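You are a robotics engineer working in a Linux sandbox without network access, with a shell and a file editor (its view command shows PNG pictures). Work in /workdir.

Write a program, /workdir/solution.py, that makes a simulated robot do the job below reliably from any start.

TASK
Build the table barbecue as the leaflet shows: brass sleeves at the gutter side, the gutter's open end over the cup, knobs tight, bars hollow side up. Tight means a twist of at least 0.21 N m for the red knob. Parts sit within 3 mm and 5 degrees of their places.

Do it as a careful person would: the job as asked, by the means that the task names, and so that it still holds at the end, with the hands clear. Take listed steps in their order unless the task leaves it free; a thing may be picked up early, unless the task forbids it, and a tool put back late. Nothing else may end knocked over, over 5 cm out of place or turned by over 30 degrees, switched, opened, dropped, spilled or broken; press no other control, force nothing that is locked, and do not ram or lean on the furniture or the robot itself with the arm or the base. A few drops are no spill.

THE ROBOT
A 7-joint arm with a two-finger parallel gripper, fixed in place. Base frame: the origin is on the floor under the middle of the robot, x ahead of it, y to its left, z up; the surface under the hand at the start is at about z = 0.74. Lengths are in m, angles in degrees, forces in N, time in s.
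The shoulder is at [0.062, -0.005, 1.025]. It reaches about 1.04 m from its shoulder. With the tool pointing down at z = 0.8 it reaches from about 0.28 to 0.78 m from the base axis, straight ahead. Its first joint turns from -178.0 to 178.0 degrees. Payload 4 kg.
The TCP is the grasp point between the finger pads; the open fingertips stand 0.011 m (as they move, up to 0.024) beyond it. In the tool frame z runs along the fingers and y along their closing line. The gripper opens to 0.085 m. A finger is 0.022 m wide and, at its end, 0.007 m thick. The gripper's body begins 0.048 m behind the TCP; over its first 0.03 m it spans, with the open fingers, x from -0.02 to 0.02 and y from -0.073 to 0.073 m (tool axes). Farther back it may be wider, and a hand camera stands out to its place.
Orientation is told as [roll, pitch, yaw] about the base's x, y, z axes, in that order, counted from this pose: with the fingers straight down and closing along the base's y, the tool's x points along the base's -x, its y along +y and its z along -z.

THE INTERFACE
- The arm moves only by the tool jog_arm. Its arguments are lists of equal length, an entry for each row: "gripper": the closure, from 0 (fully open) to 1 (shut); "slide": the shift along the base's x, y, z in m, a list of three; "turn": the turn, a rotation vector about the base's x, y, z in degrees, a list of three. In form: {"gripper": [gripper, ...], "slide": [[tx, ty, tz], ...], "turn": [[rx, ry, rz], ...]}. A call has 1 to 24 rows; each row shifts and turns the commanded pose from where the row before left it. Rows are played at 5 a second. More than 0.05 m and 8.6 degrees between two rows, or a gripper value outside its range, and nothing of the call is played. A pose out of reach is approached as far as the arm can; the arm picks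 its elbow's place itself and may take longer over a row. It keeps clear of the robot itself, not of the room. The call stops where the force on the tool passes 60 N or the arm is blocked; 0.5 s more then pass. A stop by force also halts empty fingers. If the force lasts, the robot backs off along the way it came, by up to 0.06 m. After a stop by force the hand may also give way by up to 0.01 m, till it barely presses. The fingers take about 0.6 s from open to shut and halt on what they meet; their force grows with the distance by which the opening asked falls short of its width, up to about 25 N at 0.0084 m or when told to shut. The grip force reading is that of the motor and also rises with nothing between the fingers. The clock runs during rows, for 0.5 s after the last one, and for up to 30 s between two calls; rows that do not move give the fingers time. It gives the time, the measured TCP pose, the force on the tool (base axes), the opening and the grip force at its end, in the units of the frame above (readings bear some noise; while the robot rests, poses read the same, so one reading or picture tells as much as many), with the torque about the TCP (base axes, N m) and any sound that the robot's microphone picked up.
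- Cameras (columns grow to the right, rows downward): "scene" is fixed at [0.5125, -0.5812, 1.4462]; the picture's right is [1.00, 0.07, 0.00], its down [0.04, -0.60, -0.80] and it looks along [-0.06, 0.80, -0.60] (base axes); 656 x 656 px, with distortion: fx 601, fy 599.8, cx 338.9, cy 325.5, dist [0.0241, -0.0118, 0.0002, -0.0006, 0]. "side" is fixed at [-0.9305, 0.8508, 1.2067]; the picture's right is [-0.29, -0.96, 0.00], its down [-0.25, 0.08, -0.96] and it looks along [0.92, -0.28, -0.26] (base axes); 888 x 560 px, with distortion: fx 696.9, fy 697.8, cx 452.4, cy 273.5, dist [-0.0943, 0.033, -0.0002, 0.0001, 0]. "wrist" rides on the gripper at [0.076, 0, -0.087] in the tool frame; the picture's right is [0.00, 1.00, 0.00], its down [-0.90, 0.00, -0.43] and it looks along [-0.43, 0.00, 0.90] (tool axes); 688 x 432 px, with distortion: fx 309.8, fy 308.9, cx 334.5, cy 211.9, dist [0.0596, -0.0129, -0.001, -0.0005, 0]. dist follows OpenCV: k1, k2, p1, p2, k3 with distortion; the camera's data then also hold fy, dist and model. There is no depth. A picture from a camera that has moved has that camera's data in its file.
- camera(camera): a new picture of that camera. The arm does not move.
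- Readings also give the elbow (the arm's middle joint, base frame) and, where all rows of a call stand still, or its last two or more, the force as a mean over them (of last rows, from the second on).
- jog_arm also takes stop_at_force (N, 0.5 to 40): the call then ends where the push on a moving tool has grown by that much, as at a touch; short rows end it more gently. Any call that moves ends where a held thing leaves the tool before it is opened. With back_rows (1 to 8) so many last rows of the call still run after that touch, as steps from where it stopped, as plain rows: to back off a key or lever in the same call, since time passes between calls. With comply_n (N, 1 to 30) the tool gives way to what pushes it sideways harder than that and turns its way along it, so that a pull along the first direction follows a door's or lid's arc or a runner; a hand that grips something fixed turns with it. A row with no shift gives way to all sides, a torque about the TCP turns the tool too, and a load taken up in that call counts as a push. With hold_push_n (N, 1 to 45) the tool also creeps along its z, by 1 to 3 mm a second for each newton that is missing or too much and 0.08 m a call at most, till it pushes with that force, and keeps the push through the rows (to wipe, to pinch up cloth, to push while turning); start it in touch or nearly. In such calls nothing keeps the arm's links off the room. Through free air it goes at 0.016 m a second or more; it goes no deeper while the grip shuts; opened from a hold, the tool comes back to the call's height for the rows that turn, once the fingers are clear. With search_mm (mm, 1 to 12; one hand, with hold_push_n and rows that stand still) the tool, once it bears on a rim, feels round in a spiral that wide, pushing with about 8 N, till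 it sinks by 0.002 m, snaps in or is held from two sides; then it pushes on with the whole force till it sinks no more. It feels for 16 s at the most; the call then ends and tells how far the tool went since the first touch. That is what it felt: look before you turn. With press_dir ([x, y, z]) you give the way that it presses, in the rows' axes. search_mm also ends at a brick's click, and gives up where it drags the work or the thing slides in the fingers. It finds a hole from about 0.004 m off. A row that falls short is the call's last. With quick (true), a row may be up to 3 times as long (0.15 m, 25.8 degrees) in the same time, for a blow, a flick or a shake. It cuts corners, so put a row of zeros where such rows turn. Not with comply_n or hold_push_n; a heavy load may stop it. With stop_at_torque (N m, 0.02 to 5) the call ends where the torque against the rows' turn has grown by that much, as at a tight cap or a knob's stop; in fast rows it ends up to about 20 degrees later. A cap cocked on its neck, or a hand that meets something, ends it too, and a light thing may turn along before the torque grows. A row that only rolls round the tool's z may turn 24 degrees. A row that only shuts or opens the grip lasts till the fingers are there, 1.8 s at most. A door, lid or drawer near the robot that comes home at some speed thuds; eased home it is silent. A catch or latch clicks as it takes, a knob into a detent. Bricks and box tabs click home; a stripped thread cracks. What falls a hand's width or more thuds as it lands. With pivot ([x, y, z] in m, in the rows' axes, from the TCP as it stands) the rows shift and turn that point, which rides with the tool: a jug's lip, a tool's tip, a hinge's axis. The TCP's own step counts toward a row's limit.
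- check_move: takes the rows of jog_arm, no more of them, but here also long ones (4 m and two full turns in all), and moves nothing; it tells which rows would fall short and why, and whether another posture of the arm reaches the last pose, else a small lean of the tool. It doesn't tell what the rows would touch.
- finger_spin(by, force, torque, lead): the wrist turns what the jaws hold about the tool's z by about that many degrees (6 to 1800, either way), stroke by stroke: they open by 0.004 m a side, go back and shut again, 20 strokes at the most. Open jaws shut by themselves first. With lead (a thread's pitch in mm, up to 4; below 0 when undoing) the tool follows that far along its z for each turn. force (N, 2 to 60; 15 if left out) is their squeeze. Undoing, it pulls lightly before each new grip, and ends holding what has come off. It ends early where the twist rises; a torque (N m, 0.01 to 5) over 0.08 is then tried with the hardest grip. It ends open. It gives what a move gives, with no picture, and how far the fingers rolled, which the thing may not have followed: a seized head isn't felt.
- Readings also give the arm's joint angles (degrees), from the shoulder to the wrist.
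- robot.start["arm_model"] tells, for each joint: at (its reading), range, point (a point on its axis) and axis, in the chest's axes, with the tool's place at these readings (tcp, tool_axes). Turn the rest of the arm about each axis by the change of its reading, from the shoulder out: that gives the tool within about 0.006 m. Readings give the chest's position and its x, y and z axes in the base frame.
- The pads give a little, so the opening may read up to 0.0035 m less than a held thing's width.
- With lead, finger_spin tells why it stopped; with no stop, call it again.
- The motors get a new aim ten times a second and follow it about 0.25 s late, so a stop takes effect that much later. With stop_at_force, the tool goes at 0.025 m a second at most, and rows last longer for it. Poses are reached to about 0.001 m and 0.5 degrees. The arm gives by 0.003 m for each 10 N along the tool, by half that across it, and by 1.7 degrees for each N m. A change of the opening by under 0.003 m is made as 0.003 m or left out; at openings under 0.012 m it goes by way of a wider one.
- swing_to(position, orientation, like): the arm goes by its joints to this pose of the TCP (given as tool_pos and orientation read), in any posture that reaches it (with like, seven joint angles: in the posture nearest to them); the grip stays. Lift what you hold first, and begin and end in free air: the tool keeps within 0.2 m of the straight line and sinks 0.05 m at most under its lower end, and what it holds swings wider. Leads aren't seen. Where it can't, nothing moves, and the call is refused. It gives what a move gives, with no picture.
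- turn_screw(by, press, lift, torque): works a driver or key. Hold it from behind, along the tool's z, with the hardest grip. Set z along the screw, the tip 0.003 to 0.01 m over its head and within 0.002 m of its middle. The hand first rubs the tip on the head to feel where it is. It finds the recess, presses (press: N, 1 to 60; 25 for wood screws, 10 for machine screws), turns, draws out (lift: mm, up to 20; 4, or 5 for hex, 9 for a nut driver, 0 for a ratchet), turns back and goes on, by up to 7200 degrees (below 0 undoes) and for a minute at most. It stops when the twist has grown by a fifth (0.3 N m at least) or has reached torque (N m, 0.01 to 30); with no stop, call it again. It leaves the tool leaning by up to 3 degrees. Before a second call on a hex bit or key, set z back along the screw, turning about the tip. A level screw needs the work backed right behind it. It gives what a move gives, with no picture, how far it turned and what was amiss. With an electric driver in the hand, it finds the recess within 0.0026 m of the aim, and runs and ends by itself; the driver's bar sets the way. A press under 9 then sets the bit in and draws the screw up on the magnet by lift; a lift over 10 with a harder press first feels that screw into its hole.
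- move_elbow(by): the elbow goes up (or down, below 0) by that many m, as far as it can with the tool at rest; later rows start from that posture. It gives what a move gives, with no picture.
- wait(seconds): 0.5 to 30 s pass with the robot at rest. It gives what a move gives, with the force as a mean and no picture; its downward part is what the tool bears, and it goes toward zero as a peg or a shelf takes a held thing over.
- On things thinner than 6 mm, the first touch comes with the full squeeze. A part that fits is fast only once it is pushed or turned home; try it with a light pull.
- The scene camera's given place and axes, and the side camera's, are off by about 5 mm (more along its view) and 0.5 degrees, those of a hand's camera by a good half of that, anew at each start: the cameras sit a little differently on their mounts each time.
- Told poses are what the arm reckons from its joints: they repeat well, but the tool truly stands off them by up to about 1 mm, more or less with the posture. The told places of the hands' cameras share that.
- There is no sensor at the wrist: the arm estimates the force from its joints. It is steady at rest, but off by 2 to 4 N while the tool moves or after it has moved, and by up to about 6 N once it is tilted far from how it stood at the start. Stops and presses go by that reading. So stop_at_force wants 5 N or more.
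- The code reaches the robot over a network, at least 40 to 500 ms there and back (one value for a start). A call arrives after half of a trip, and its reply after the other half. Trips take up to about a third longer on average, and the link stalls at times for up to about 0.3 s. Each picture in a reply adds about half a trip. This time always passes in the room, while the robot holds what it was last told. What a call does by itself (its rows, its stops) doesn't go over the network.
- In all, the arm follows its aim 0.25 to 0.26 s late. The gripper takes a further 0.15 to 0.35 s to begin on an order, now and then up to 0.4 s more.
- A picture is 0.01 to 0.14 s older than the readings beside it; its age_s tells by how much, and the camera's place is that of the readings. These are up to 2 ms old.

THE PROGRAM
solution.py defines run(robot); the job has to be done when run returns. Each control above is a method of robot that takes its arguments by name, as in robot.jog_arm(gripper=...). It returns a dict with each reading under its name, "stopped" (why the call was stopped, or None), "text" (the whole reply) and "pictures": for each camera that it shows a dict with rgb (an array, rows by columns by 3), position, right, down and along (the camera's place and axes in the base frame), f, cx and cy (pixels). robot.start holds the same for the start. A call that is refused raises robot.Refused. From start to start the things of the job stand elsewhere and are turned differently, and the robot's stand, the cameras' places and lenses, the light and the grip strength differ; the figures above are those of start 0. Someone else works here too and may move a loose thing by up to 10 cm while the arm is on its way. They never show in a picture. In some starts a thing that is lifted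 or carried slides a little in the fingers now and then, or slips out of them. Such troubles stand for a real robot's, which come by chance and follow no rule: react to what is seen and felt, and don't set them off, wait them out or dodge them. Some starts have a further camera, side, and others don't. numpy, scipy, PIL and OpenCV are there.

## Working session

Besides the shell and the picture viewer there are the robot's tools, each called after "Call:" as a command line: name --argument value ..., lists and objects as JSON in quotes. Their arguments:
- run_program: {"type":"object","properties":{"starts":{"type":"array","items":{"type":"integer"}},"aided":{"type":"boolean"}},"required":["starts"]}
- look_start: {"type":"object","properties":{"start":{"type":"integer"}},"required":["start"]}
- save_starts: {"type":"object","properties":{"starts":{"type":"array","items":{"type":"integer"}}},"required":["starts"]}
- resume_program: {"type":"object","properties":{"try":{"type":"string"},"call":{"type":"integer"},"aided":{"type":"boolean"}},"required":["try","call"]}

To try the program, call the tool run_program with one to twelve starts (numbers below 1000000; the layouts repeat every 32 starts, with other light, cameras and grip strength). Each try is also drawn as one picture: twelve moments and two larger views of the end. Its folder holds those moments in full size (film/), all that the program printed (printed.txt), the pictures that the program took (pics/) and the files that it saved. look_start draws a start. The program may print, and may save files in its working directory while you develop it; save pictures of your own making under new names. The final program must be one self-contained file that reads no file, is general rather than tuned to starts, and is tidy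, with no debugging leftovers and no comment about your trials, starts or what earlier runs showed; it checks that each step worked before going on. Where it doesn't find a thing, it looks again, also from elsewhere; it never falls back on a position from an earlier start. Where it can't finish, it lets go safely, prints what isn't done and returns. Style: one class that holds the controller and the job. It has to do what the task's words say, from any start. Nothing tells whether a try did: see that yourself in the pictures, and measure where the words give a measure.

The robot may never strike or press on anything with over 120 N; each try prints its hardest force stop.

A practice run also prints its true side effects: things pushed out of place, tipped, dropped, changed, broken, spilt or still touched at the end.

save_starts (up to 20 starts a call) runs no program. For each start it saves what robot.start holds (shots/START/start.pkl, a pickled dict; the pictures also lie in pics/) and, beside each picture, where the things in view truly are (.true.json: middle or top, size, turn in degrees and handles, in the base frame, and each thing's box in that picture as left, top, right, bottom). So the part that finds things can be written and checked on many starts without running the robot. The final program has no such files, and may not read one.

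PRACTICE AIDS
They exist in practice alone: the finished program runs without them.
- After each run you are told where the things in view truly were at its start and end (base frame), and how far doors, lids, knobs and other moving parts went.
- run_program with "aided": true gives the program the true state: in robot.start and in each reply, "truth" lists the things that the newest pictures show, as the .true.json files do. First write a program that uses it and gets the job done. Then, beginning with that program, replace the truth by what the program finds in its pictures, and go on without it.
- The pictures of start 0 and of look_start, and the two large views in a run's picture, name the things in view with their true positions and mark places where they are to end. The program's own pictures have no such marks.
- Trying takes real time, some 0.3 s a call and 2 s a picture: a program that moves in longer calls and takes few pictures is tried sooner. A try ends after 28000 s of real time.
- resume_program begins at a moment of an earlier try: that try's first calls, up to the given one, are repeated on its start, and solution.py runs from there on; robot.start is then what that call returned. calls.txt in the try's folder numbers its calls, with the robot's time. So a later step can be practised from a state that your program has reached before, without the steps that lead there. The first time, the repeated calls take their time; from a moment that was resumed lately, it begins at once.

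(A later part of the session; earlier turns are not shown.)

Call:
run_program --starts '[96,97,98,99,100,101,102,103,104,105,106,108]' --aided true

```text
start 96: the program ran to its end; ended at 770 s after 430 calls; force stops 0; side effects: none; picture: runs/031_start96/film.png
truly, at the start (base frame, m): firebrick middle [0.531, 0.184, 0.751], turned 42.0 degrees; firebrick middle [0.628, 0.124, 0.751], turned 54.0 degrees; fat cup middle [0.767, 0.257, 0.757], turned 20.0 degrees; fat gutter middle [0.304, 0.382, 0.75], turned -45.0 degrees; notched rail middle [0.773, 0.02, 0.748], turned -125.0 degrees; short brass sleeve middle [0.165, 0.404, 0.751], turned 41.0 degrees; short brass sleeve middle [0.267, 0.338, 0.751], turned 5.0 degrees; notched rail middle [0.716, 0.076, 0.748], turned 42.0 degrees; long black sleeve middle [0.288, 0.25, 0.756], turned -8.0 degrees; long black sleeve middle [0.447, 0.29, 0.756], turned -81.0 degrees; grill bar middle [0.216, 0.524, 0.751], turned -45.0 degrees; grill bar middle [0.198, 0.569, 0.751], turned -46.0 degrees; grill bar middle [0.167, 0.61, 0.751], turned -48.0 degrees; grill bar middle [0.119, 0.638, 0.751], turned -43.0 degrees; grill bar middle [0.103, 0.719, 0.751], turned -53.0 degrees; grill bar middle [0.041, 0.784, 0.751], turned 134.0 degrees
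truly, at the end (base frame, m): firebrick middle [0.524, 0.524, 0.775], turned 135.0 degrees; firebrick middle [0.466, 0.468, 0.775], turned 135.0 degrees; fat cup middle [0.504, 0.317, 0.766], turned 54.0 degrees; fat gutter middle [0.413, 0.414, 0.8], turned -45.0 degrees; notched rail middle [0.552, 0.552, 0.83], turned -45.0 degrees; short brass sleeve middle [0.535, 0.343, 0.801], turned -64.0 degrees; short brass sleeve middle [0.343, 0.535, 0.801], turned -54.0 degrees; notched rail middle [0.564, 0.507, 0.796], turned 125.0 degrees; long black sleeve middle [0.648, 0.456, 0.806], turned -82.0 degrees; long black sleeve middle [0.456, 0.647, 0.806], turned -110.0 degrees; grill bar middle [0.216, 0.524, 0.751], turned -45.0 degrees; grill bar middle [0.198, 0.569, 0.751], turned -46.0 degrees; grill bar middle [0.167, 0.61, 0.751], turned -48.0 degrees; grill bar middle [0.119, 0.638, 0.751], turned -43.0 degrees; grill bar middle [0.103, 0.719, 0.751], turned -53.0 degrees; grill bar middle [0.041, 0.784, 0.751], turned 134.0 degrees
Not done: step 10, the rail is not in its place.
Not done: step 11, the knob is not in its place.
Not done: step 12, the knob is not in its place.
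Not done: step 13, the knob is not in its place.
Not done: step 14, the knob is not in its place.
Not done: step 15, the bar is not in its place.
Not done: step 16, the bar is not in its place.
Not done: step 17, the bar is not in its place.
Not done: step 18, the bar is not in its place.
Not done: step 19, the bar is not in its place.
Not done: step 20, the bar is not in its place.

start 97: the program ran to its end; ended at 2261 s after 1254 calls; force stops 0; side effects: none; picture: runs/031_start97/film.png
truly, at the start (base frame, m): firebrick middle [0.522, 0.131, 0.751], turned 47.0 degrees; firebrick middle [0.578, 0.035, 0.751], turned 44.0 degrees; fat cup middle [0.743, 0.193, 0.757], turned 118.0 degrees; fat gutter middle [0.337, 0.262, 0.75], turned -45.0 degrees; notched rail middle [0.647, 0.021, 0.748], turned 45.0 degrees; short brass sleeve middle [0.182, 0.291, 0.751], turned -131.0 degrees; short brass sleeve middle [0.19, 0.348, 0.751], turned 143.0 degrees; notched rail middle [0.706, -0.078, 0.748], turned 13.0 degrees; long black sleeve middle [0.375, 0.161, 0.756], turned 28.0 degrees; long black sleeve middle [0.442, 0.145, 0.756], turned 36.0 degrees; grill bar middle [0.22, 0.457, 0.751], turned -44.0 degrees; grill bar middle [0.202, 0.513, 0.751], turned -43.0 degrees; grill bar middle [0.122, 0.497, 0.751], turned -44.0 degrees; grill bar middle [0.089, 0.534, 0.751], turned -41.0 degrees; grill bar middle [0.071, 0.599, 0.751], turned -45.0 degrees; grill bar middle [0.008, 0.659, 0.751], turned -51.0 degrees
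truly, at the end (base frame, m): firebrick middle [0.489, 0.418, 0.775], turned -45.0 degrees; firebrick middle [0.431, 0.361, 0.775], turned -45.0 degrees; fat cup middle [0.468, 0.211, 0.766], turned 163.0 degrees; fat gutter middle [0.377, 0.307, 0.8], turned -45.0 degrees; notched rail middle [0.516, 0.446, 0.83], turned -45.0 degrees; short brass sleeve middle [0.499, 0.237, 0.801], turned -72.0 degrees; short brass sleeve middle [0.307, 0.428, 0.801], turned -157.0 degrees; notched rail middle [0.403, 0.332, 0.82], turned -45.0 degrees; long black sleeve middle [0.42, 0.542, 0.806], turned 130.0 degrees; long black sleeve middle [0.612, 0.35, 0.806], turned -9.0 degrees; grill bar middle [0.389, 0.46, 0.83], turned -45.0 degrees; grill bar middle [0.417, 0.431, 0.83], turned -45.0 degrees; grill bar middle [0.445, 0.402, 0.83], turned -45.0 degrees; grill bar middle [0.474, 0.375, 0.83], turned -45.0 degrees; grill bar middle [0.502, 0.346, 0.83], turned -45.0 degrees; grill bar middle [0.531, 0.318, 0.83], turned -45.0 degrees

start 98: the program ran to its end; ended at 2162 s after 1138 calls; force stops 0; side effects: none; picture: runs/031_start98/film.png
truly, at the start (base frame, m): firebrick middle [0.53, 0.213, 0.751], turned 46.0 degrees; firebrick middle [0.617, 0.166, 0.751], turned 46.0 degrees; fat cup middle [0.794, 0.338, 0.757], turned 167.0 degrees; fat gutter middle [0.354, 0.371, 0.75], turned -39.0 degrees; notched rail middle [0.739, 0.157, 0.748], turned 44.0 degrees; short brass sleeve middle [0.186, 0.479, 0.751], turned 5.0 degrees; short brass sleeve middle [0.247, 0.339, 0.751], turned -63.0 degrees; notched rail middle [0.791, 0.061, 0.748], turned 57.0 degrees; long black sleeve middle [0.351, 0.286, 0.756], turned -29.0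 degrees; long black sleeve middle [0.463, 0.236, 0.756], turned -73.0 degrees; grill bar middle [0.307, 0.603, 0.751], turned -48.0 degrees; grill bar middle [0.203, 0.581, 0.751], turned -41.0 degrees; grill bar middle [0.158, 0.603, 0.751], turned -44.0 degrees; grill bar middle [0.122, 0.639, 0.751], turned -46.0 degrees; grill bar middle [0.111, 0.714, 0.751], turned -55.0 degrees; grill bar middle [0.016, 0.764, 0.751], turned 116.0 degrees
truly, at the end (base frame, m): firebrick middle [0.466, 0.467, 0.775], turned 136.0 degrees; firebrick middle [0.523, 0.525, 0.775], turned 135.0 degrees; fat cup middle [0.502, 0.316, 0.766], turned -164.0 degrees; fat gutter middle [0.412, 0.414, 0.8], turned -45.0 degrees; notched rail middle [0.551, 0.551, 0.83], turned 135.0 degrees; short brass sleeve middle [0.342, 0.534, 0.801], turned -8.0 degrees; short brass sleeve middle [0.534, 0.343, 0.801], turned -145.0 degrees; notched rail middle [0.438, 0.439, 0.82], turned 135.0 degrees; long black sleeve middle [0.456, 0.647, 0.806], turned 46.0 degrees; long black sleeve middle [0.647, 0.456, 0.806], turned -113.0 degrees; grill bar middle [0.538, 0.453, 0.831], turned -45.0 degrees; grill bar middle [0.424, 0.565, 0.83], turned -45.0 degrees; grill bar middle [0.452, 0.537, 0.83], turned -45.0 degrees; grill bar middle [0.48, 0.509, 0.83], turned -45.0 degrees; grill bar middle [0.509, 0.481, 0.83], turned -45.0 degrees; grill bar middle [0.565, 0.424, 0.83], turned 135.0 degrees

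start 99: the program ran to its end; ended at 2244 s after 1267 calls; force stops 0; side effects: none; picture: runs/031_start99/film.png
truly, at the start (base frame, m): firebrick middle [0.664, 0.191, 0.751], turned 43.0 degrees; firebrick middle [0.733, 0.121, 0.751], turned 43.0 degrees; fat cup middle [0.843, 0.285, 0.757], turned 83.0 degrees; fat gutter middle [0.479, 0.315, 0.75], turned -48.0 degrees; notched rail middle [0.788, 0.091, 0.748], turned 45.0 degrees; short brass sleeve middle [0.307, 0.389, 0.751], turned 162.0 degrees; short brass sleeve middle [0.382, 0.272, 0.751], turned 153.0 degrees; notched rail middle [0.957, 0.149, 0.748], turned 47.0 degrees; long black sleeve middle [0.405, 0.318, 0.756], turned -24.0 degrees; long black sleeve middle [0.528, 0.156, 0.756], turned -59.0 degrees; grill bar middle [0.319, 0.493, 0.751], turned -45.0 degrees; grill bar middle [0.3, 0.538, 0.751], turned -47.0 degrees; grill bar middle [0.26, 0.568, 0.751], turned -45.0 degrees; grill bar middle [0.228, 0.603, 0.751], turned -46.0 degrees; grill bar middle [0.182, 0.634, 0.751], turned -39.0 degrees; grill bar middle [0.121, 0.691, 0.751], turned -57.0 degrees
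truly, at the end (base frame, m): firebrick middle [0.628, 0.487, 0.775], turned -45.0 degrees; firebrick middle [0.571, 0.432, 0.775], turned -45.0 degrees; fat cup middle [0.609, 0.281, 0.766], turned 128.0 degrees; fat gutter middle [0.519, 0.376, 0.8], turned -45.0 degrees; notched rail middle [0.658, 0.515, 0.83], turned -45.0 degrees; short brass sleeve middle [0.449, 0.498, 0.801], turned 127.0 degrees; short brass sleeve middle [0.639, 0.306, 0.801], turned 95.0 degrees; notched rail middle [0.543, 0.403, 0.82], turned -45.0 degrees; long black sleeve middle [0.563, 0.612, 0.806], turned 22.0 degrees; long black sleeve middle [0.753, 0.419, 0.806], turned -82.0 degrees; grill bar middle [0.53, 0.53, 0.83], turned -45.0 degrees; grill bar middle [0.558, 0.501, 0.83], turned -45.0 degrees; grill bar middle [0.585, 0.472, 0.83], turned -45.0 degrees; grill bar middle [0.614, 0.445, 0.83], turned -45.0 degrees; grill bar middle [0.642, 0.416, 0.83], turned -45.0 degrees; grill bar middle [0.672, 0.389, 0.831], turned -45.0 degrees

start 100: the program ran to its end; ended at 2082 s after 1072 calls; force stops 0; side effects: none; picture: runs/031_start100/film.png
truly, at the start (base frame, m): firebrick middle [0.533, 0.129, 0.751], turned 42.0 degrees; firebrick middle [0.585, 0.054, 0.751], turned 45.0 degrees; fat cup middle [0.784, 0.228, 0.757], turned -27.0 degrees; fat gutter middle [0.368, 0.271, 0.75], turned -45.0 degrees; notched rail middle [0.707, 0.078, 0.748], turned 44.0 degrees; short brass sleeve middle [0.231, 0.365, 0.751], turned 56.0 degrees; short brass sleeve middle [0.303, 0.259, 0.751], turned 87.0 degrees; notched rail middle [0.79, 0.018, 0.748], turned 47.0 degrees; long black sleeve middle [0.365, 0.213, 0.756], turned -32.0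 degrees; long black sleeve middle [0.428, 0.115, 0.756], turned -56.0 degrees; grill bar middle [0.206, 0.446, 0.751], turned 138.0 degrees; grill bar middle [0.193, 0.497, 0.751], turned -46.0 degrees; grill bar middle [0.211, 0.582, 0.751], turned -47.0 degrees; grill bar middle [0.126, 0.566, 0.751], turned -47.0 degrees; grill bar middle [0.1, 0.617, 0.751], turned -44.0 degrees; grill bar middle [0.045, 0.687, 0.751], turned -27.0 degrees
truly, at the end (base frame, m): firebrick middle [0.522, 0.454, 0.775], turned -45.0 degrees; firebrick middle [0.465, 0.395, 0.775], turned -45.0 degrees; fat cup middle [0.503, 0.246, 0.766], turned 21.0 degrees; fat gutter middle [0.413, 0.34, 0.8], turned -45.0 degrees; notched rail middle [0.551, 0.481, 0.83], turned -45.0 degrees; short brass sleeve middle [0.342, 0.463, 0.801], turned -8.0 degrees; short brass sleeve middle [0.534, 0.272, 0.801], turned -2.0 degrees; notched rail middle [0.437, 0.368, 0.82], turned -45.0 degrees; long black sleeve middle [0.456, 0.576, 0.806], turned 58.0 degrees; long black sleeve middle [0.647, 0.385, 0.806], turned 17.0 degrees; grill bar middle [0.452, 0.467, 0.83], turned 135.0 degrees; grill bar middle [0.48, 0.439, 0.83], turned -45.0 degrees; grill bar middle [0.424, 0.496, 0.831], turned -45.0 degrees; grill bar middle [0.508, 0.41, 0.83], turned -45.0 degrees; grill bar middle [0.537, 0.382, 0.831], turned -45.0 degrees; grill bar middle [0.565, 0.354, 0.831], turned -45.0 degrees

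start 101: the program ran to its end; ended at 1814 s after 1097 calls; force stops 0; side effects: none; picture: runs/031_start101/film.png
truly, at the start (base frame, m): firebrick middle [0.418, 0.153, 0.751], turned 47.0 degrees; firebrick middle [0.499, 0.124, 0.751], turned 46.0 degrees; fat cup middle [0.641, 0.245, 0.757], turned -24.0 degrees; fat gutter middle [0.254, 0.307, 0.75], turned -38.0 degrees; notched rail middle [0.605, 0.13, 0.748], turned -138.0 degrees; short brass sleeve middle [0.153, 0.436, 0.751], turned -55.0 degrees; short brass sleeve middle [0.165, 0.312, 0.751], turned 49.0 degrees; notched rail middle [0.73, 0.12, 0.748], turned -132.0 degrees; long black sleeve middle [0.234, 0.214, 0.756], turned 112.0 degrees; long black sleeve middle [0.311, 0.141, 0.756], turned -100.0 degrees; grill bar middle [0.122, 0.497, 0.751], turned -44.0 degrees; grill bar middle [0.092, 0.535, 0.751], turned -42.0 degrees; grill bar middle [0.045, 0.565, 0.751], turned -44.0 degrees; grill bar middle [0.016, 0.603, 0.751], turned -46.0 degrees; grill bar middle [-0.038, 0.646, 0.751], turned -48.0 degrees; grill bar middle [-0.089, 0.759, 0.751], turned -42.0 degrees
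truly, at the end (base frame, m): firebrick middle [0.361, 0.431, 0.775], turned 135.0 degrees; firebrick middle [0.417, 0.489, 0.775], turned 135.0 degrees; fat cup middle [0.397, 0.281, 0.766], turned 6.0 degrees; fat gutter middle [0.306, 0.377, 0.8], turned -45.0 degrees; notched rail middle [0.445, 0.517, 0.83], turned -45.0 degrees; short brass sleeve middle [0.236, 0.499, 0.801], turned -10.0 degrees; short brass sleeve middle [0.428, 0.308, 0.801], turned 95.0 degrees; notched rail middle [0.332, 0.403, 0.82], turned -45.0 degrees; long black sleeve middle [0.35, 0.611, 0.806], turned -117.0 degrees; long black sleeve middle [0.541, 0.421, 0.806], turned 34.0 degrees; grill bar middle [0.317, 0.53, 0.83], turned -45.0 degrees; grill bar middle [0.345, 0.502, 0.83], turned -45.0 degrees; grill bar middle [0.373, 0.474, 0.83], turned -45.0 degrees; grill bar middle [0.402, 0.446, 0.83], turned -45.0 degrees; grill bar middle [0.432, 0.419, 0.831], turned -45.0 degrees; grill bar middle [0.46, 0.39, 0.831], turned -45.0 degrees

start 102: the program ran to its end; ended at 2065 s after 1121 calls; force stops 0; side effects: none; picture: runs/031_start102/film.png
truly, at the start (base frame, m): firebrick middle [0.447, 0.185, 0.751], turned 41.0 degrees; firebrick middle [0.671, -0.022, 0.751], turned 49.0 degrees; fat cup middle [0.55, 0.173, 0.757], turned 64.0 degrees; fat gutter middle [0.282, 0.299, 0.75], turned 135.0 degrees; notched rail middle [0.603, 0.101, 0.748], turned 45.0 degrees; short brass sleeve middle [0.1, 0.389, 0.751], turned -76.0 degrees; short brass sleeve middle [0.156, 0.359, 0.751], turned 141.0 degrees; notched rail middle [0.696, 0.1, 0.748], turned 47.0 degrees; long black sleeve middle [0.257, 0.251, 0.756], turned -49.0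 degrees; long black sleeve middle [0.335, 0.164, 0.756], turned -64.0 degrees; grill bar middle [0.135, 0.511, 0.751], turned -47.0 degrees; grill bar middle [0.087, 0.532, 0.751], turned -46.0 degrees; grill bar middle [0.03, 0.552, 0.751], turned -47.0 degrees; grill bar middle [0.05, 0.649, 0.751], turned -50.0 degrees; grill bar middle [-0.056, 0.664, 0.751], turned 148.0 degrees; grill bar middle [-0.088, 0.746, 0.751], turned -50.0 degrees
truly, at the end (base frame, m): firebrick middle [0.418, 0.487, 0.775], turned 135.0 degrees; firebrick middle [0.359, 0.43, 0.775], turned 135.0 degrees; fat cup middle [0.396, 0.282, 0.766], turned 108.0 degrees; fat gutter middle [0.306, 0.378, 0.8], turned -45.0 degrees; notched rail middle [0.446, 0.515, 0.83], turned 135.0 degrees; short brass sleeve middle [0.426, 0.307, 0.801], turned 165.0 degrees; short brass sleeve middle [0.236, 0.498, 0.801], turned 65.0 degrees; notched rail middle [0.331, 0.402, 0.82], turned 135.0 degrees; long black sleeve middle [0.35, 0.611, 0.806], turned 39.0 degrees; long black sleeve middle [0.54, 0.42, 0.806], turned -113.0 degrees; grill bar middle [0.318, 0.53, 0.831], turned -45.0 degrees; grill bar middle [0.346, 0.501, 0.83], turned -45.0 degrees; grill bar middle [0.374, 0.473, 0.83], turned -45.0 degrees; grill bar middle [0.403, 0.445, 0.83], turned -45.0 degrees; grill bar middle [0.431, 0.416, 0.83], turned 135.0 degrees; grill bar middle [0.46, 0.389, 0.831], turned -45.0 degrees

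start 103: the program ran to its end; ended at 2072 s after 1158 calls; force stops 0; side effects: none; picture: runs/031_start103/film.png
truly, at the start (base frame, m): firebrick middle [0.624, 0.203, 0.751], turned 44.0 degrees; firebrick middle [0.672, 0.142, 0.751], turned 46.0 degrees; fat cup middle [0.729, 0.337, 0.757], turned 48.0 degrees; fat gutter middle [0.447, 0.346, 0.75], turned -48.0 degrees; notched rail middle [0.751, 0.126, 0.748], turned 44.0 degrees; short brass sleeve middle [0.306, 0.397, 0.751], turned -17.0 degrees; short brass sleeve middle [0.318, 0.314, 0.751], turned 66.0 degrees; notched rail middle [0.889, 0.102, 0.748], turned 24.0 degrees; long black sleeve middle [0.347, 0.353, 0.756], turned 141.0 degrees; long black sleeve middle [0.504, 0.195, 0.756], turned -61.0 degrees; grill bar middle [0.29, 0.532, 0.751], turned -47.0 degrees; grill bar middle [0.264, 0.568, 0.751], turned -46.0 degrees; grill bar middle [0.235, 0.606, 0.751], turned -45.0 degrees; grill bar middle [0.193, 0.639, 0.751], turned -46.0 degrees; grill bar middle [0.14, 0.663, 0.751], turned -42.0 degrees; grill bar middle [0.091, 0.747, 0.751], turned 153.0 degrees
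truly, at the end (base frame, m): firebrick middle [0.594, 0.521, 0.775], turned -45.0 degrees; firebrick middle [0.537, 0.465, 0.775], turned -45.0 degrees; fat cup middle [0.574, 0.316, 0.766], turned 32.0 degrees; fat gutter middle [0.483, 0.413, 0.8], turned -46.0 degrees; notched rail middle [0.623, 0.552, 0.83], turned -45.0 degrees; short brass sleeve middle [0.414, 0.534, 0.801], turned 12.0 degrees; short brass sleeve middle [0.604, 0.342, 0.801], turned -9.0 degrees; notched rail middle [0.509, 0.438, 0.82], turned -45.0 degrees; long black sleeve middle [0.528, 0.647, 0.806], turned -175.0 degrees; long black sleeve middle [0.718, 0.455, 0.806], turned -1.0 degrees; grill bar middle [0.522, 0.536, 0.83], turned -45.0 degrees; grill bar middle [0.551, 0.508, 0.83], turned -45.0 degrees; grill bar middle [0.494, 0.565, 0.83], turned -45.0 degrees; grill bar middle [0.579, 0.48, 0.83], turned -45.0 degrees; grill bar middle [0.608, 0.452, 0.83], turned -45.0 degrees; grill bar middle [0.636, 0.423, 0.83], turned 135.0 degrees

start 104: the program ran to its end; ended at 2167 s after 1144 calls; force stops 0; side effects: none; picture: runs/031_start104/film.png
truly, at the start (base frame, m): firebrick middle [0.541, 0.272, 0.751], turned 44.0 degrees; firebrick middle [0.613, 0.213, 0.751], turned 46.0 degrees; fat cup middle [0.631, 0.397, 0.757], turned -148.0 degrees; fat gutter middle [0.355, 0.422, 0.75], turned -41.0 degrees; notched rail middle [0.669, 0.175, 0.748], turned 45.0 degrees; short brass sleeve middle [0.208, 0.506, 0.751], turned 179.0 degrees; short brass sleeve middle [0.252, 0.556, 0.751], turned -27.0 degrees; notched rail middle [0.784, 0.189, 0.748], turned -137.0 degrees; long black sleeve middle [0.345, 0.355, 0.756], turned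 -33.0 degrees; long black sleeve middle [0.455, 0.3, 0.756], turned 20.0 degrees; grill bar middle [0.25, 0.625, 0.751], turned -46.0 degrees; grill bar middle [0.218, 0.666, 0.751], turned -42.0 degrees; grill bar middle [0.158, 0.674, 0.751], turned -44.0 degrees; grill bar middle [0.122, 0.709, 0.751], turned -46.0 degrees; grill bar middle [0.101, 0.753, 0.751], turned -43.0 degrees; grill bar middle [0.06, 0.817, 0.751], turned -58.0 degrees
truly, at the end (base frame, m): firebrick middle [0.522, 0.594, 0.775], turned 135.0 degrees; firebrick middle [0.465, 0.538, 0.775], turned 135.0 degrees; fat cup middle [0.503, 0.388, 0.766], turned 166.0 degrees; fat gutter middle [0.412, 0.484, 0.8], turned -46.0 degrees; notched rail middle [0.552, 0.622, 0.83], turned 135.0 degrees; short brass sleeve middle [0.533, 0.412, 0.801], turned 145.0 degrees; short brass sleeve middle [0.342, 0.605, 0.801], turned -42.0 degrees; notched rail middle [0.437, 0.508, 0.82], turned -45.0 degrees; long black sleeve middle [0.457, 0.717, 0.806], turned -4.0 degrees; long black sleeve middle [0.647, 0.526, 0.806], turned 79.0 degrees; grill bar middle [0.423, 0.636, 0.83], turned -45.0 degrees; grill bar middle [0.452, 0.608, 0.83], turned -45.0 degrees; grill bar middle [0.48, 0.58, 0.83], turned -45.0 degrees; grill bar middle [0.509, 0.552, 0.831], turned -45.0 degrees; grill bar middle [0.537, 0.523, 0.831], turned -45.0 degrees; grill bar middle [0.565, 0.494, 0.83], turned -45.0 degrees

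start 105: the program ran to its end; ended at 2045 s after 1173 calls; force stops 0; side effects: none; picture: runs/031_start105/film.png
truly, at the start (base frame, m): firebrick middle [0.408, -0.34, 0.751], turned -4.0 degrees; firebrick middle [0.42, -0.461, 0.751], turned 4.0 degrees; fat cup middle [0.651, -0.425, 0.757], turned 104.0 degrees; fat gutter middle [0.398, -0.126, 0.75], turned -95.0 degrees; notched rail middle [0.457, -0.634, 0.748], turned -158.0 degrees; short brass sleeve middle [0.297, 0.047, 0.751], turned 26.0 degrees; short brass sleeve middle [0.335, -0.023, 0.751], turned -80.0 degrees; notched rail middle [0.501, -0.531, 0.748], turned 4.0 degrees; long black sleeve middle [0.294, -0.092, 0.756], turned -100.0 degrees; long black sleeve middle [0.324, -0.274, 0.756], turned 160.0 degrees; grill bar middle [0.458, 0.121, 0.751], turned -88.0 degrees; grill bar middle [0.438, 0.165, 0.751], turned -91.0 degrees; grill bar middle [0.455, 0.219, 0.751], turned -89.0 degrees; grill bar middle [0.427, 0.263, 0.751], turned -90.0 degrees; grill bar middle [0.464, 0.33, 0.751], turned -89.0 degrees; grill bar middle [0.524, 0.394, 0.751], turned 101.0 degrees
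truly, at the end (base frame, m): firebrick middle [0.641, -0.101, 0.775], turned -90.0 degrees; firebrick middle [0.56, -0.1, 0.775], turned -90.0 degrees; fat cup middle [0.479, -0.232, 0.766], turned 149.0 degrees; fat gutter middle [0.484, -0.1, 0.8], turned -90.0 degrees; notched rail middle [0.52, -0.1, 0.82], turned 90.0 degrees; short brass sleeve middle [0.519, -0.234, 0.801], turned -173.0 degrees; short brass sleeve middle [0.52, 0.035, 0.801], turned 69.0 degrees; notched rail middle [0.68, -0.1, 0.83], turned -90.0 degrees; long black sleeve middle [0.68, -0.235, 0.806], turned 19.0 degrees; long black sleeve middle [0.681, 0.035, 0.806], turned 145.0 degrees; grill bar middle [0.6, 0.0, 0.83], turned -90.0 degrees; grill bar middle [0.599, -0.04, 0.83], turned -90.0 degrees; grill bar middle [0.601, -0.08, 0.83], turned -90.0 degrees; grill bar middle [0.6, -0.12, 0.83], turned -90.0 degrees; grill bar middle [0.6, -0.16, 0.83], turned -90.0 degrees; grill bar middle [0.6, -0.2, 0.83], turned 90.0 degrees

start 106: the program ran to its end; ended at 2219 s after 1323 calls; force stops 0; side effects: none; picture: runs/031_start106/film.png
truly, at the start (base frame, m): firebrick middle [0.576, 0.171, 0.751], turned 38.0 degrees; firebrick middle [0.622, 0.088, 0.751], turned 46.0 degrees; fat cup middle [0.817, 0.269, 0.757], turned -115.0 degrees; fat gutter middle [0.374, 0.349, 0.75], turned -47.0 degrees; notched rail middle [0.718, 0.091, 0.748], turned 45.0 degrees; short brass sleeve middle [0.217, 0.372, 0.751], turned -114.0 degrees; short brass sleeve middle [0.297, 0.293, 0.751], turned -53.0 degrees; notched rail middle [0.845, 0.052, 0.748], turned -159.0 degrees; long black sleeve middle [0.385, 0.238, 0.756], turned -17.0 degrees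; long black sleeve middle [0.477, 0.205, 0.756], turned -140.0 degrees; grill bar middle [0.302, 0.534, 0.751], turned -44.0 degrees; grill bar middle [0.244, 0.541, 0.751], turned -45.0 degrees; grill bar middle [0.198, 0.569, 0.751], turned -49.0 degrees; grill bar middle [0.167, 0.611, 0.751], turned -46.0 degrees; grill bar middle [0.127, 0.683, 0.751], turned -55.0 degrees; grill bar middle [0.128, 0.781, 0.751], turned -46.0 degrees
truly, at the end (base frame, m): firebrick middle [0.559, 0.488, 0.775], turned -45.0 degrees; firebrick middle [0.501, 0.431, 0.775], turned -44.0 degrees; fat cup middle [0.538, 0.281, 0.766], turned -71.0 degrees; fat gutter middle [0.448, 0.378, 0.8], turned -45.0 degrees; notched rail middle [0.585, 0.516, 0.83], turned -45.0 degrees; short brass sleeve middle [0.377, 0.498, 0.801], turned -54.0 degrees; short brass sleeve middle [0.569, 0.307, 0.801], turned -8.0 degrees; notched rail middle [0.472, 0.402, 0.82], turned 135.0 degrees; long black sleeve middle [0.489, 0.612, 0.806], turned 60.0 degrees; long black sleeve middle [0.681, 0.421, 0.806], turned 175.0 degrees; grill bar middle [0.457, 0.529, 0.83], turned -45.0 degrees; grill bar middle [0.487, 0.502, 0.831], turned -45.0 degrees; grill bar middle [0.515, 0.473, 0.831], turned -45.0 degrees; grill bar middle [0.543, 0.445, 0.831], turned -45.0 degrees; grill bar middle [0.572, 0.417, 0.83], turned -45.0 degrees; grill bar middle [0.6, 0.389, 0.831], turned -45.0 degrees

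start 108: the program ran to its end; ended at 2171 s after 1089 calls; force stops 0; side effects: none; picture: runs/031_start108/film.png
truly, at the start (base frame, m): firebrick middle [0.585, 0.114, 0.751], turned 45.0 degrees; firebrick middle [0.672, 0.08, 0.751], turned 52.0 degrees; fat cup middle [0.852, 0.225, 0.757], turned -178.0 degrees; fat gutter middle [0.405, 0.247, 0.75], turned -41.0 degrees; notched rail middle [0.76, 0.0, 0.748], turned 41.0 degrees; short brass sleeve middle [0.23, 0.329, 0.751], turned -54.0 degrees; short brass sleeve middle [0.285, 0.291, 0.751], turned -86.0 degrees; notched rail middle [0.807, -0.089, 0.748], turned 52.0 degrees; long black sleeve middle [0.363, 0.153, 0.756], turned 172.0 degrees; long black sleeve middle [0.461, 0.055, 0.756], turned -125.0 degrees; grill bar middle [0.261, 0.423, 0.751], turned -44.0 degrees; grill bar middle [0.227, 0.451, 0.751], turned -45.0 degrees; grill bar middle [0.211, 0.517, 0.751], turned -46.0 degrees; grill bar middle [0.185, 0.568, 0.751], turned -45.0 degrees; grill bar middle [0.122, 0.568, 0.751], turned -44.0 degrees; grill bar middle [0.102, 0.642, 0.751], turned -32.0 degrees
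truly, at the end (base frame, m): firebrick middle [0.559, 0.416, 0.775], turned -45.0 degrees; firebrick middle [0.502, 0.36, 0.775], turned -45.0 degrees; fat cup middle [0.538, 0.21, 0.766], turned -137.0 degrees; fat gutter middle [0.449, 0.307, 0.8], turned -46.0 degrees; notched rail middle [0.587, 0.446, 0.83], turned -45.0 degrees; short brass sleeve middle [0.569, 0.237, 0.801], turned 6.0 degrees; short brass sleeve middle [0.378, 0.429, 0.801], turned -142.0 degrees; notched rail middle [0.473, 0.332, 0.82], turned -45.0 degrees; long black sleeve middle [0.492, 0.54, 0.806], turned -98.0 degrees; long black sleeve middle [0.683, 0.35, 0.806], turned -50.0 degrees; grill bar middle [0.488, 0.432, 0.83], turned -45.0 degrees; grill bar middle [0.516, 0.403, 0.83], turned -45.0 degrees; grill bar middle [0.459, 0.459, 0.83], turned -45.0 degrees; grill bar middle [0.543, 0.374, 0.83], turned -45.0 degrees; grill bar middle [0.572, 0.346, 0.83], turned -45.0 degrees; grill bar middle [0.601, 0.318, 0.83], turned -45.0 degrees
```

```bash
cd /workdir; ls; ls runs | tail -20; wc -l src/*.py; cat runs/031_start96/log.txt | tail -80
```

```text
__pycache__
dev
pics
runs
shots
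solution.py
src
src_v16
src_v18
src_v19
src_v22
src_v23
src_v30
start0
v
023_start26
024_start11
025_start26
026_start26
027_start26
028_start26
029_start26
030_start26
031_start100
031_start101
031_start102
031_start103
031_start104
031_start105
031_start106
031_start108
031_start96
031_start97
031_start98
031_start99
   110 src/00_head.py
   136 src/10_shapes.py
    61 src/15_models.py
   168 src/20_camera.py
   219 src/30_find.py
   238 src/40_arm.py
   176 src/50_survey.py
   279 src/60_plan.py
   241 src/70_handle.py
    91 src/80_knobs.py
   119 src/90_job.py
  1838 total
 562.4   held 0.931 185 [0.1 -0.6 0.3 | 0.10 -0.03 -0.21] px 1.856 54.167
 562.4   base 0.768 446 [0.2 1.2 1.2 | -0.01 -0.01 -0.09]
 566.1   over [-0.5 -3.4 30.3 | -0.02 -0.05 -0.10] [-2.5, -0.1, -2.0]
 568.3   set -1.191 [0.3 -0.8 8.1 | -0.01 -0.19 0.29] [-1.9, 2.5, -2.1] None
 572.4   base 0.685 812 [-0.4 0.3 0.7 | -0.01 0.00 0.02]
 572.4   placed 0.789 452 [0.1 0.3 -0.1 | 0.17 0.29 0.20] 68.899
 572.4 DONE 8 True [ 47.  63.  21.  19. -29.  94.  94.]
 572.4 NO PLAN rail
 594.4     fallen bar ['0.80 0.00', '0.80 0.00', '0.70 0.00', '0.26 0.00']
 594.4     fallen bar ['0.80 0.00', '0.80 0.00', '0.43 0.00', '0.26 0.00']
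 594.4     fallen rail ['0.16 0.00', '0.16 0.00', '0.20 0.00', '0.17 0.00']
 594.4     rail 0.201 0.164 984 [297.8 -324.3 0.0 | 0.00 0.00 0.49]
 594.4     fallen rail ['0.16 0.00', '0.20 0.00', '0.26 0.00', '0.16 0.00']
 594.4     rail 0.181 0.196 894 [84.6 -326.2 -0.0 | -0.00 0.00 0.57]
 594.4     fallen rail ['0.11 0.00', '0.11 0.00', '0.18 0.00', '0.25 0.00']
 594.4     rail 0.165 0.248 515 [591.9 59.7 16.0 | 180.00 0.00 90.03]
 594.4     fallen rail ['0.19 0.00', '0.19 0.00', '0.29 0.00', '0.22 0.00']
 594.4     rail 0.121 0.193 755 [513.8 -323.3 -0.0 | 0.00 -0.00 0.15]
 594.4 rescan {'rail': 1}
 624.4     fallen bar ['0.79 0.00', '0.79 0.00', '0.70 0.00', '0.28 0.00']
 624.4     fallen knob ['0.55 0.00', '0.55 0.00', '0.37 0.00', '0.32 0.01', '0.27 0.00']
 624.4     fallen rail ['0.15 0.00', '0.15 0.00', '0.27 0.00', '0.30 0.00']
 624.4     rail 0.232 0.299 781 [445.9 -316.2 16.0 | 180.00 -0.00 0.04]
 624.4     fallen rail ['0.18 0.00', '0.18 0.00', '0.24 0.00', '0.19 0.00']
 624.4     rail 0.207 0.178 1266 [234.2 -324.8 0.0 | -0.00 -0.00 0.26]
 624.4     fallen rail ['0.13 0.00', '0.13 0.00', '0.25 0.00', '0.13 0.00']
 624.4     rail 0.146 0.129 1355 [18.0 -323.8 0.0 | -0.00 -0.00 -1.33]
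 624.4     fallen knob ['0.56 0.00', '0.56 0.00', '0.36 0.00', '0.31 0.01', '0.28 0.00']
 624.4     knob 0.709 0.558 394 [39.1 -263.5 0.0 | 0.00 0.00 0.00]
 624.4 rescan {'rail': 1}
 624.4 NO PLAN rail
 657.4     fallen bar ['0.80 0.00', '0.80 0.00', '0.41 0.00', '0.28 0.00']
 657.4     fallen knob ['0.61 0.00', '0.61 0.00', '0.43 0.00', '0.36 0.01', '0.35 0.00']
 657.4     fallen rail ['0.17 0.00', '0.17 0.00', '0.20 0.00', '0.18 0.00']
 657.4     rail 0.201 0.174 985 [303.0 -324.2 0.0 | -0.00 -0.00 0.51]
 657.4     fallen rail ['0.11 0.00', '0.17 0.00', '0.26 0.00', '0.15 0.00']
 657.4     rail 0.180 0.175 906 [93.3 -325.4 0.0 | -0.00 -0.00 0.17]
 657.4     fallen rail ['0.11 0.00', '0.11 0.00', '0.18 0.00', '0.24 0.00']
 657.4     rail 0.157 0.245 531 [592.0 48.3 16.0 | 180.00 0.00 90.02]
 657.4     fallen knob ['0.61 0.00', '0.60 0.00', '0.42 0.00', '0.36 0.01', '0.35 0.00']
 657.4     knob 0.669 0.607 206 [38.8 -263.6 0.0 | 0.00 0.00 -0.00]
 657.4 rescan {'rail': 1}
 689.2     fallen bar ['0.79 0.00', '0.79 0.00', '0.69 0.00', '0.28 0.00']
 689.2     fallen knob ['0.56 0.00', '0.56 0.00', '0.37 0.00', '0.32 0.01', '0.29 0.00']
 689.2     fallen rail ['0.15 0.00', '0.15 0.00', '0.27 0.00', '0.30 0.00']
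 689.2     rail 0.235 0.302 788 [445.1 -316.2 16.0 | 180.00 0.00 0.08]
 689.2     fallen rail ['0.18 0.00', '0.18 0.00', '0.24 0.00', '0.19 0.00']
 689.2     rail 0.216 0.178 1272 [233.3 -324.7 0.0 | -0.00 -0.00 0.27]
 689.2     fallen rail ['0.13 0.00', '0.13 0.00', '0.30 0.00', '0.17 0.00']
 689.2     rail 0.155 0.301 911 [15.9 -317.7 9.0 | 90.00 0.00 0.21]
 689.2     fallen knob ['0.55 0.00', '0.55 0.00', '0.39 0.00', '0.33 0.01', '0.29 0.00']
 689.2     knob 0.708 0.553 392 [39.1 -263.3 -0.0 | 0.00 0.00 0.00]
 689.2 rescan {'rail': 1}
 689.2 NO PLAN rail
 723.8     fallen bar ['0.80 0.00', '0.80 0.00', '0.42 0.00', '0.25 0.00']
 723.8     fallen knob ['0.58 0.00', '0.57 0.00', '0.41 0.00', '0.41 0.01', '0.35 0.01']
 723.8     fallen rail ['0.15 0.00', '0.17 0.00', '0.24 0.00', '0.17 0.00']
 723.8     rail 0.202 0.171 952 [117.7 -325.1 -0.0 | -0.00 -0.00 0.17]
 723.8     fallen rail ['0.17 0.00', '0.17 0.00', '0.21 0.00', '0.18 0.00']
 723.8     rail 0.175 0.167 976 [334.5 -324.1 0.0 | -0.00 0.00 0.36]
 723.8     fallen rail ['0.11 0.00', '0.11 0.00', '0.18 0.00', '0.25 0.00']
 723.8     rail 0.163 0.249 539 [591.9 49.7 16.0 | 180.00 0.00 90.02]
 723.8     fallen rail ['0.12 0.00', '0.13 0.00', '0.19 0.00', '0.22 0.00']
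 723.8     rail 0.128 0.131 927 [-91.0 -320.6 -0.0 | -0.00 0.00 0.71]
 723.8     fallen knob ['0.58 0.00', '0.61 0.00', '0.41 0.00', '0.42 0.01', '0.33 0.01']
 723.8     knob 0.667 0.614 207 [38.9 -263.2 0.0 | 0.00 0.00 0.00]
 723.8 rescan {'rail': 1}
 755.5     fallen bar ['0.78 0.00', '0.78 0.00', '0.70 0.00', '0.27 0.00']
 755.5     fallen knob ['0.55 0.00', '0.55 0.00', '0.38 0.00', '0.29 0.01', '0.25 0.00']
 755.5     fallen rail ['0.14 0.00', '0.15 0.00', '0.27 0.00', '0.29 0.00']
 755.5     rail 0.229 0.292 801 [445.9 -316.2 16.0 | 180.00 -0.00 0.12]
 755.5     fallen rail ['0.18 0.00', '0.18 0.00', '0.25 0.00', '0.20 0.00']
 755.5     rail 0.215 0.176 1267 [234.8 -324.7 0.0 | -0.00 -0.00 0.22]
 755.5     fallen rail ['0.13 0.00', '0.13 0.00', '0.30 0.00', '0.17 0.00']
 755.5     rail 0.160 0.305 915 [18.4 -317.6 9.0 | 90.00 0.00 0.18]
 755.5     fallen knob ['0.55 0.00', '0.55 0.00', '0.38 0.00', '0.28 0.01', '0.28 0.00']
 755.5     knob 0.705 0.549 391 [39.1 -263.4 -0.0 | 0.00 0.00 0.00]
 755.5 rescan {'rail': 1}
 755.5 NO PLAN rail
 755.5 DONE 9 False [ 28.  60.  43.  21. -40.  91. -60.]
```

```bash
cd /workdir; head -60 runs/031_start96/log.txt; cat runs/031_start96/printed.txt | tail; ls runs/031_start96 runs/031_start96/pics | head -150
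```

```text
   1.2 guess [np.float64(0.68), np.float64(0.75), np.float64(0.16), np.float64(0.15), np.float64(0.24), np.float64(0.23)]
  18.3 base 0.732 0.072 [495.1 495.5 740.0 | -0.00 -0.00 134.42] [3.3 4.4 2.7 | 0.21 -0.56 0.24]
  18.3 base 0.788 0.792 [495.2 495.5 740.0 | 0.00 0.00 -45.38] [3.0 4.1 2.6 | 0.17 -0.49 0.09]
  36.2 leaflet 0.781 [15.2 134.8 -0.6 | -1.94 0.25 -1.47] 0.545 521 [21.0 151.2 -1.2 | -1.91 0.19 -2.38]
  36.2     brick 0.769 0.824 640 [357.0 -166.2 -0.0 | 0.00 -0.00 99.17]
  36.2     brick 0.701 0.774 632 [246.5 -193.9 0.0 | 0.00 -0.00 87.50]
  36.2     brick 0.320 0.063 697 [311.6 -249.0 0.0 | 0.00 -0.00 11.79]
  36.2     brick 0.314 0.101 592 [281.2 -113.3 0.0 | -0.00 -0.00 15.17]
  36.2     brick 0.281 0.048 560 [312.3 -147.1 -0.0 | 0.00 0.00 159.80]
  36.2     brick 0.263 0.043 690 [305.0 -210.2 -0.0 | -0.00 0.00 163.30]
  36.2     brick 0.194 0.047 533 [395.1 -132.0 -0.0 | -0.00 0.00 146.02]
  36.2     gutter 0.610 0.828 1228 [-55.0 -214.4 -0.0 | 0.00 0.00 0.53]
  36.2     gutter 0.172 0.166 1425 [22.3 -194.1 -0.0 | -0.00 -0.00 10.18]
  36.2     gutter 0.155 0.152 1116 [-115.0 -196.2 -0.0 | 0.00 0.00 170.48]
  36.2     gutter 0.121 0.166 997 [54.0 -235.5 0.0 | -0.00 0.00 167.01]
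  36.2     bar 0.872 0.804 1279 [-525.5 -119.3 -0.0 | -0.00 -0.00 89.33]
  36.2     bar 0.847 0.800 1512 [-434.4 -120.4 -0.0 | -0.00 0.00 81.76]
  36.2     bar 0.832 0.843 1702 [-366.7 -166.6 -0.0 | 0.00 0.00 92.03]
  36.2     bar 0.751 0.868 2288 [-261.4 -160.1 0.0 | -0.00 -0.00 88.71]
  36.2     fallen bar ['0.78 0.00', '0.78 0.00', '0.51 0.00', '0.25 0.00']
  36.2     bar 0.737 0.780 1812 [-216.6 -177.5 0.0 | 0.00 0.00 89.79]
  36.2     fallen bar ['0.49 0.00', '0.83 0.00', '0.35 0.00', '0.33 0.00']
  36.2     bar 0.737 0.833 2008 [-312.6 -152.6 -0.0 | -0.00 0.00 86.57]
  36.2     bar 0.683 0.350 1993 [454.2 -102.5 -0.0 | 0.00 -0.00 86.95]
  36.2     bar 0.631 0.307 2048 [524.5 -102.3 -0.0 | 0.00 -0.00 100.23]
  36.2     bar 0.456 0.160 1072 [587.8 82.2 0.0 | -0.00 -0.00 90.03]
  36.2     bar 0.383 0.195 1554 [132.5 -311.8 0.0 | 0.00 -0.00 0.36]
  36.2     bar 0.368 0.282 2369 [-287.1 -155.9 0.0 | -0.00 -0.00 102.51]
  36.2     rail 0.827 0.810 1132 [452.9 -137.6 -0.0 | -0.00 -0.00 86.67]
  36.2     fallen rail ['0.75 0.00', '0.76 0.00', '0.53 0.00', '0.68 0.00']
  36.2     rail 0.807 0.759 1242 [532.1 -135.8 -0.0 | -0.00 -0.00 100.35]
  36.2     rail 0.591 0.261 844 [-533.5 -155.8 0.0 | 0.00 -0.00 89.10]
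  36.2     rail 0.540 0.255 859 [-434.1 -87.8 -0.0 | -0.00 0.00 81.78]
  36.2     rail 0.477 0.253 1010 [-370.8 -130.8 -0.0 | -0.00 0.00 92.09]
  36.2     rail 0.454 0.180 1378 [-320.1 -188.4 -0.0 | 0.00 0.00 83.93]
  36.2     rail 0.437 0.248 1156 [-223.8 -214.9 0.0 | 0.00 0.00 89.80]
  36.2    gutter way [np.float64(66.7), np.float64(32.7)]
  36.2     fallen knob ['0.62 0.00', '0.61 0.00', '0.40 0.00', '0.30 0.01', '0.39 0.00']
  36.2     knob 0.701 0.618 367 [240.7 -8.2 -0.0 | -0.00 0.00 0.00]
  36.2     knob 0.617 0.665 290 [38.2 -263.1 0.0 | 0.00 -0.00 0.00]
  36.2     fallen knob ['0.58 0.00', '0.58 0.00', '0.40 0.01', '0.37 0.00', '0.34 0.00']
  36.2     knob 0.604 0.584 334 [147.6 -285.8 -0.0 | 0.00 0.00 0.00]
  36.2     knob 0.589 0.637 284 [-99.1 -266.3 0.0 | 0.00 0.00 0.00]
  36.2     cup 0.940 0.649 378 [359.7 27.0 0.0 | 0.00 0.00 0.00]
  36.2     cup 0.617 0.097 141 [584.1 170.6 -0.0 | 0.00 -0.00 0.00]
  36.2     cup 0.564 0.057 200 [583.9 87.6 0.0 | 0.00 0.00 0.00]
  36.2     cup 0.533 0.056 167 [584.0 132.6 -0.0 | 0.00 -0.00 0.00]
  36.2     cup 0.492 0.023 265 [-583.2 -304.5 0.0 | 0.00 -0.00 0.00]
  36.2     cup 0.444 0.115 344 [353.3 -314.9 0.0 | 0.00 0.00 -0.00]
  36.2     brass sleeve 0.599 0.788 232 [-168.5 -298.2 -0.0 | -0.00 0.00 0.00]
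  36.2     brass sleeve 0.570 0.894 344 [-50.0 -272.5 -0.0 | -0.00 0.00 0.00]
  36.2     brass sleeve 0.140 0.010 183 [300.5 277.0 0.0 | -0.00 0.00 0.00]
  36.2     black sleeve 0.779 0.785 330 [111.2 -178.7 -0.0 | -0.00 0.00 -0.00]
  36.2     fallen black sleeve ['0.18 0.00', '0.19 0.00', '0.32 0.00']
  36.2     black sleeve 0.687 0.320 325 [371.1 41.9 10.4 | 148.62 90.00 0.00]
  36.2     black sleeve 0.377 0.764 283 [27.0 -318.0 -0.0 | -0.00 0.00 0.00]
  36.2     black sleeve 0.283 0.238 312 [362.9 21.5 0.0 | -0.00 -0.00 -0.00]
  36.2     black sleeve 0.263 0.033 112 [592.8 176.7 0.0 | -0.00 0.00 0.00]
  36.2     black sleeve 0.253 0.104 279 [356.1 -313.9 -0.0 | -0.00 0.00 -0.00]
  36.2     black sleeve 0.243 0.073 278 [372.1 33.3 0.0 | 0.00 0.00 0.00]
Not done: step 11, the knob is not in its place.
Not done: step 12, the knob is not in its place.
Not done: step 13, the knob is not in its place.
Not done: step 14, the knob is not in its place.
Not done: step 15, the bar is not in its place.
Not done: step 16, the bar is not in its place.
Not done: step 17, the bar is not in its place.
Not done: step 18, the bar is not in its place.
Not done: step 19, the bar is not in its place.
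Not done: step 20, the bar is not in its place.
runs/031_start96:
calls.txt
end.json
film
film.png
log.txt
pics
printed.txt
solution.py
state0.pkl
state1.pkl
state2.pkl
state3.pkl
state4.pkl
state5.pkl
state6.pkl
state7.pkl
state8.pkl
state9.pkl

runs/031_start96/pics:
000_scene.json
000_scene.png
000_side.json
000_side.png
000_wrist.json
000_wrist.png
004_wrist.json
004_wrist.png
006_wrist.json
006_wrist.png
009_wrist.json
009_wrist.png
011_wrist.json
011_wrist.png
014_wrist.json
014_wrist.png
017_wrist.json
017_wrist.png
019_wrist.json
019_wrist.png
021_wrist.json
021_wrist.png
024_wrist.json
024_wrist.png
026_wrist.json
026_wrist.png
028_wrist.json
028_wrist.png
029_scene.json
029_scene.png
033_wrist.json
033_wrist.png
035_wrist.json
035_wrist.png
048_wrist.json
048_wrist.png
054_wrist.json
054_wrist.png
064_wrist.json
064_wrist.png
067_wrist.json
067_wrist.png
069_wrist.json
069_wrist.png
081_wrist.json
081_wrist.png
086_wrist.json
086_wrist.png
097_wrist.json
097_wrist.png
099_wrist.json
099_wrist.png
102_wrist.json
102_wrist.png
109_wrist.json
109_wrist.png
113_wrist.json
113_wrist.png
119_wrist.json
119_wrist.png
129_wrist.json
129_wrist.png
131_wrist.json
131_wrist.png
134_wrist.json
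134_wrist.png
142_wrist.json
142_wrist.png
144_wrist.json
144_wrist.png
151_wrist.json
151_wrist.png
154_wrist.json
154_wrist.png
156_wrist.json
156_wrist.png
163_wrist.json
163_wrist.png
168_wrist.json
168_wrist.png
173_wrist.json
173_wrist.png
184_wrist.json
184_wrist.png
186_wrist.json
186_wrist.png
188_wrist.json
188_wrist.png
194_wrist.json
194_wrist.png
198_wrist.json
198_wrist.png
202_wrist.json
202_wrist.png
211_wrist.json
211_wrist.png
214_wrist.json
214_wrist.png
216_wrist.json
216_wrist.png
223_wrist.json
223_wrist.png
228_wrist.json
228_wrist.png
233_wrist.json
233_wrist.png
243_wrist.json
243_wrist.png
245_wrist.json
245_wrist.png
247_wrist.json
247_wrist.png
255_wrist.json
255_wrist.png
259_wrist.json
259_wrist.png
264_wrist.json
264_wrist.png
274_wrist.json
274_wrist.png
276_wrist.json
276_wrist.png
279_wrist.json
279_wrist.png
293_scene.json
293_scene.png
294_wrist.json
294_wrist.png
296_wrist.json
```

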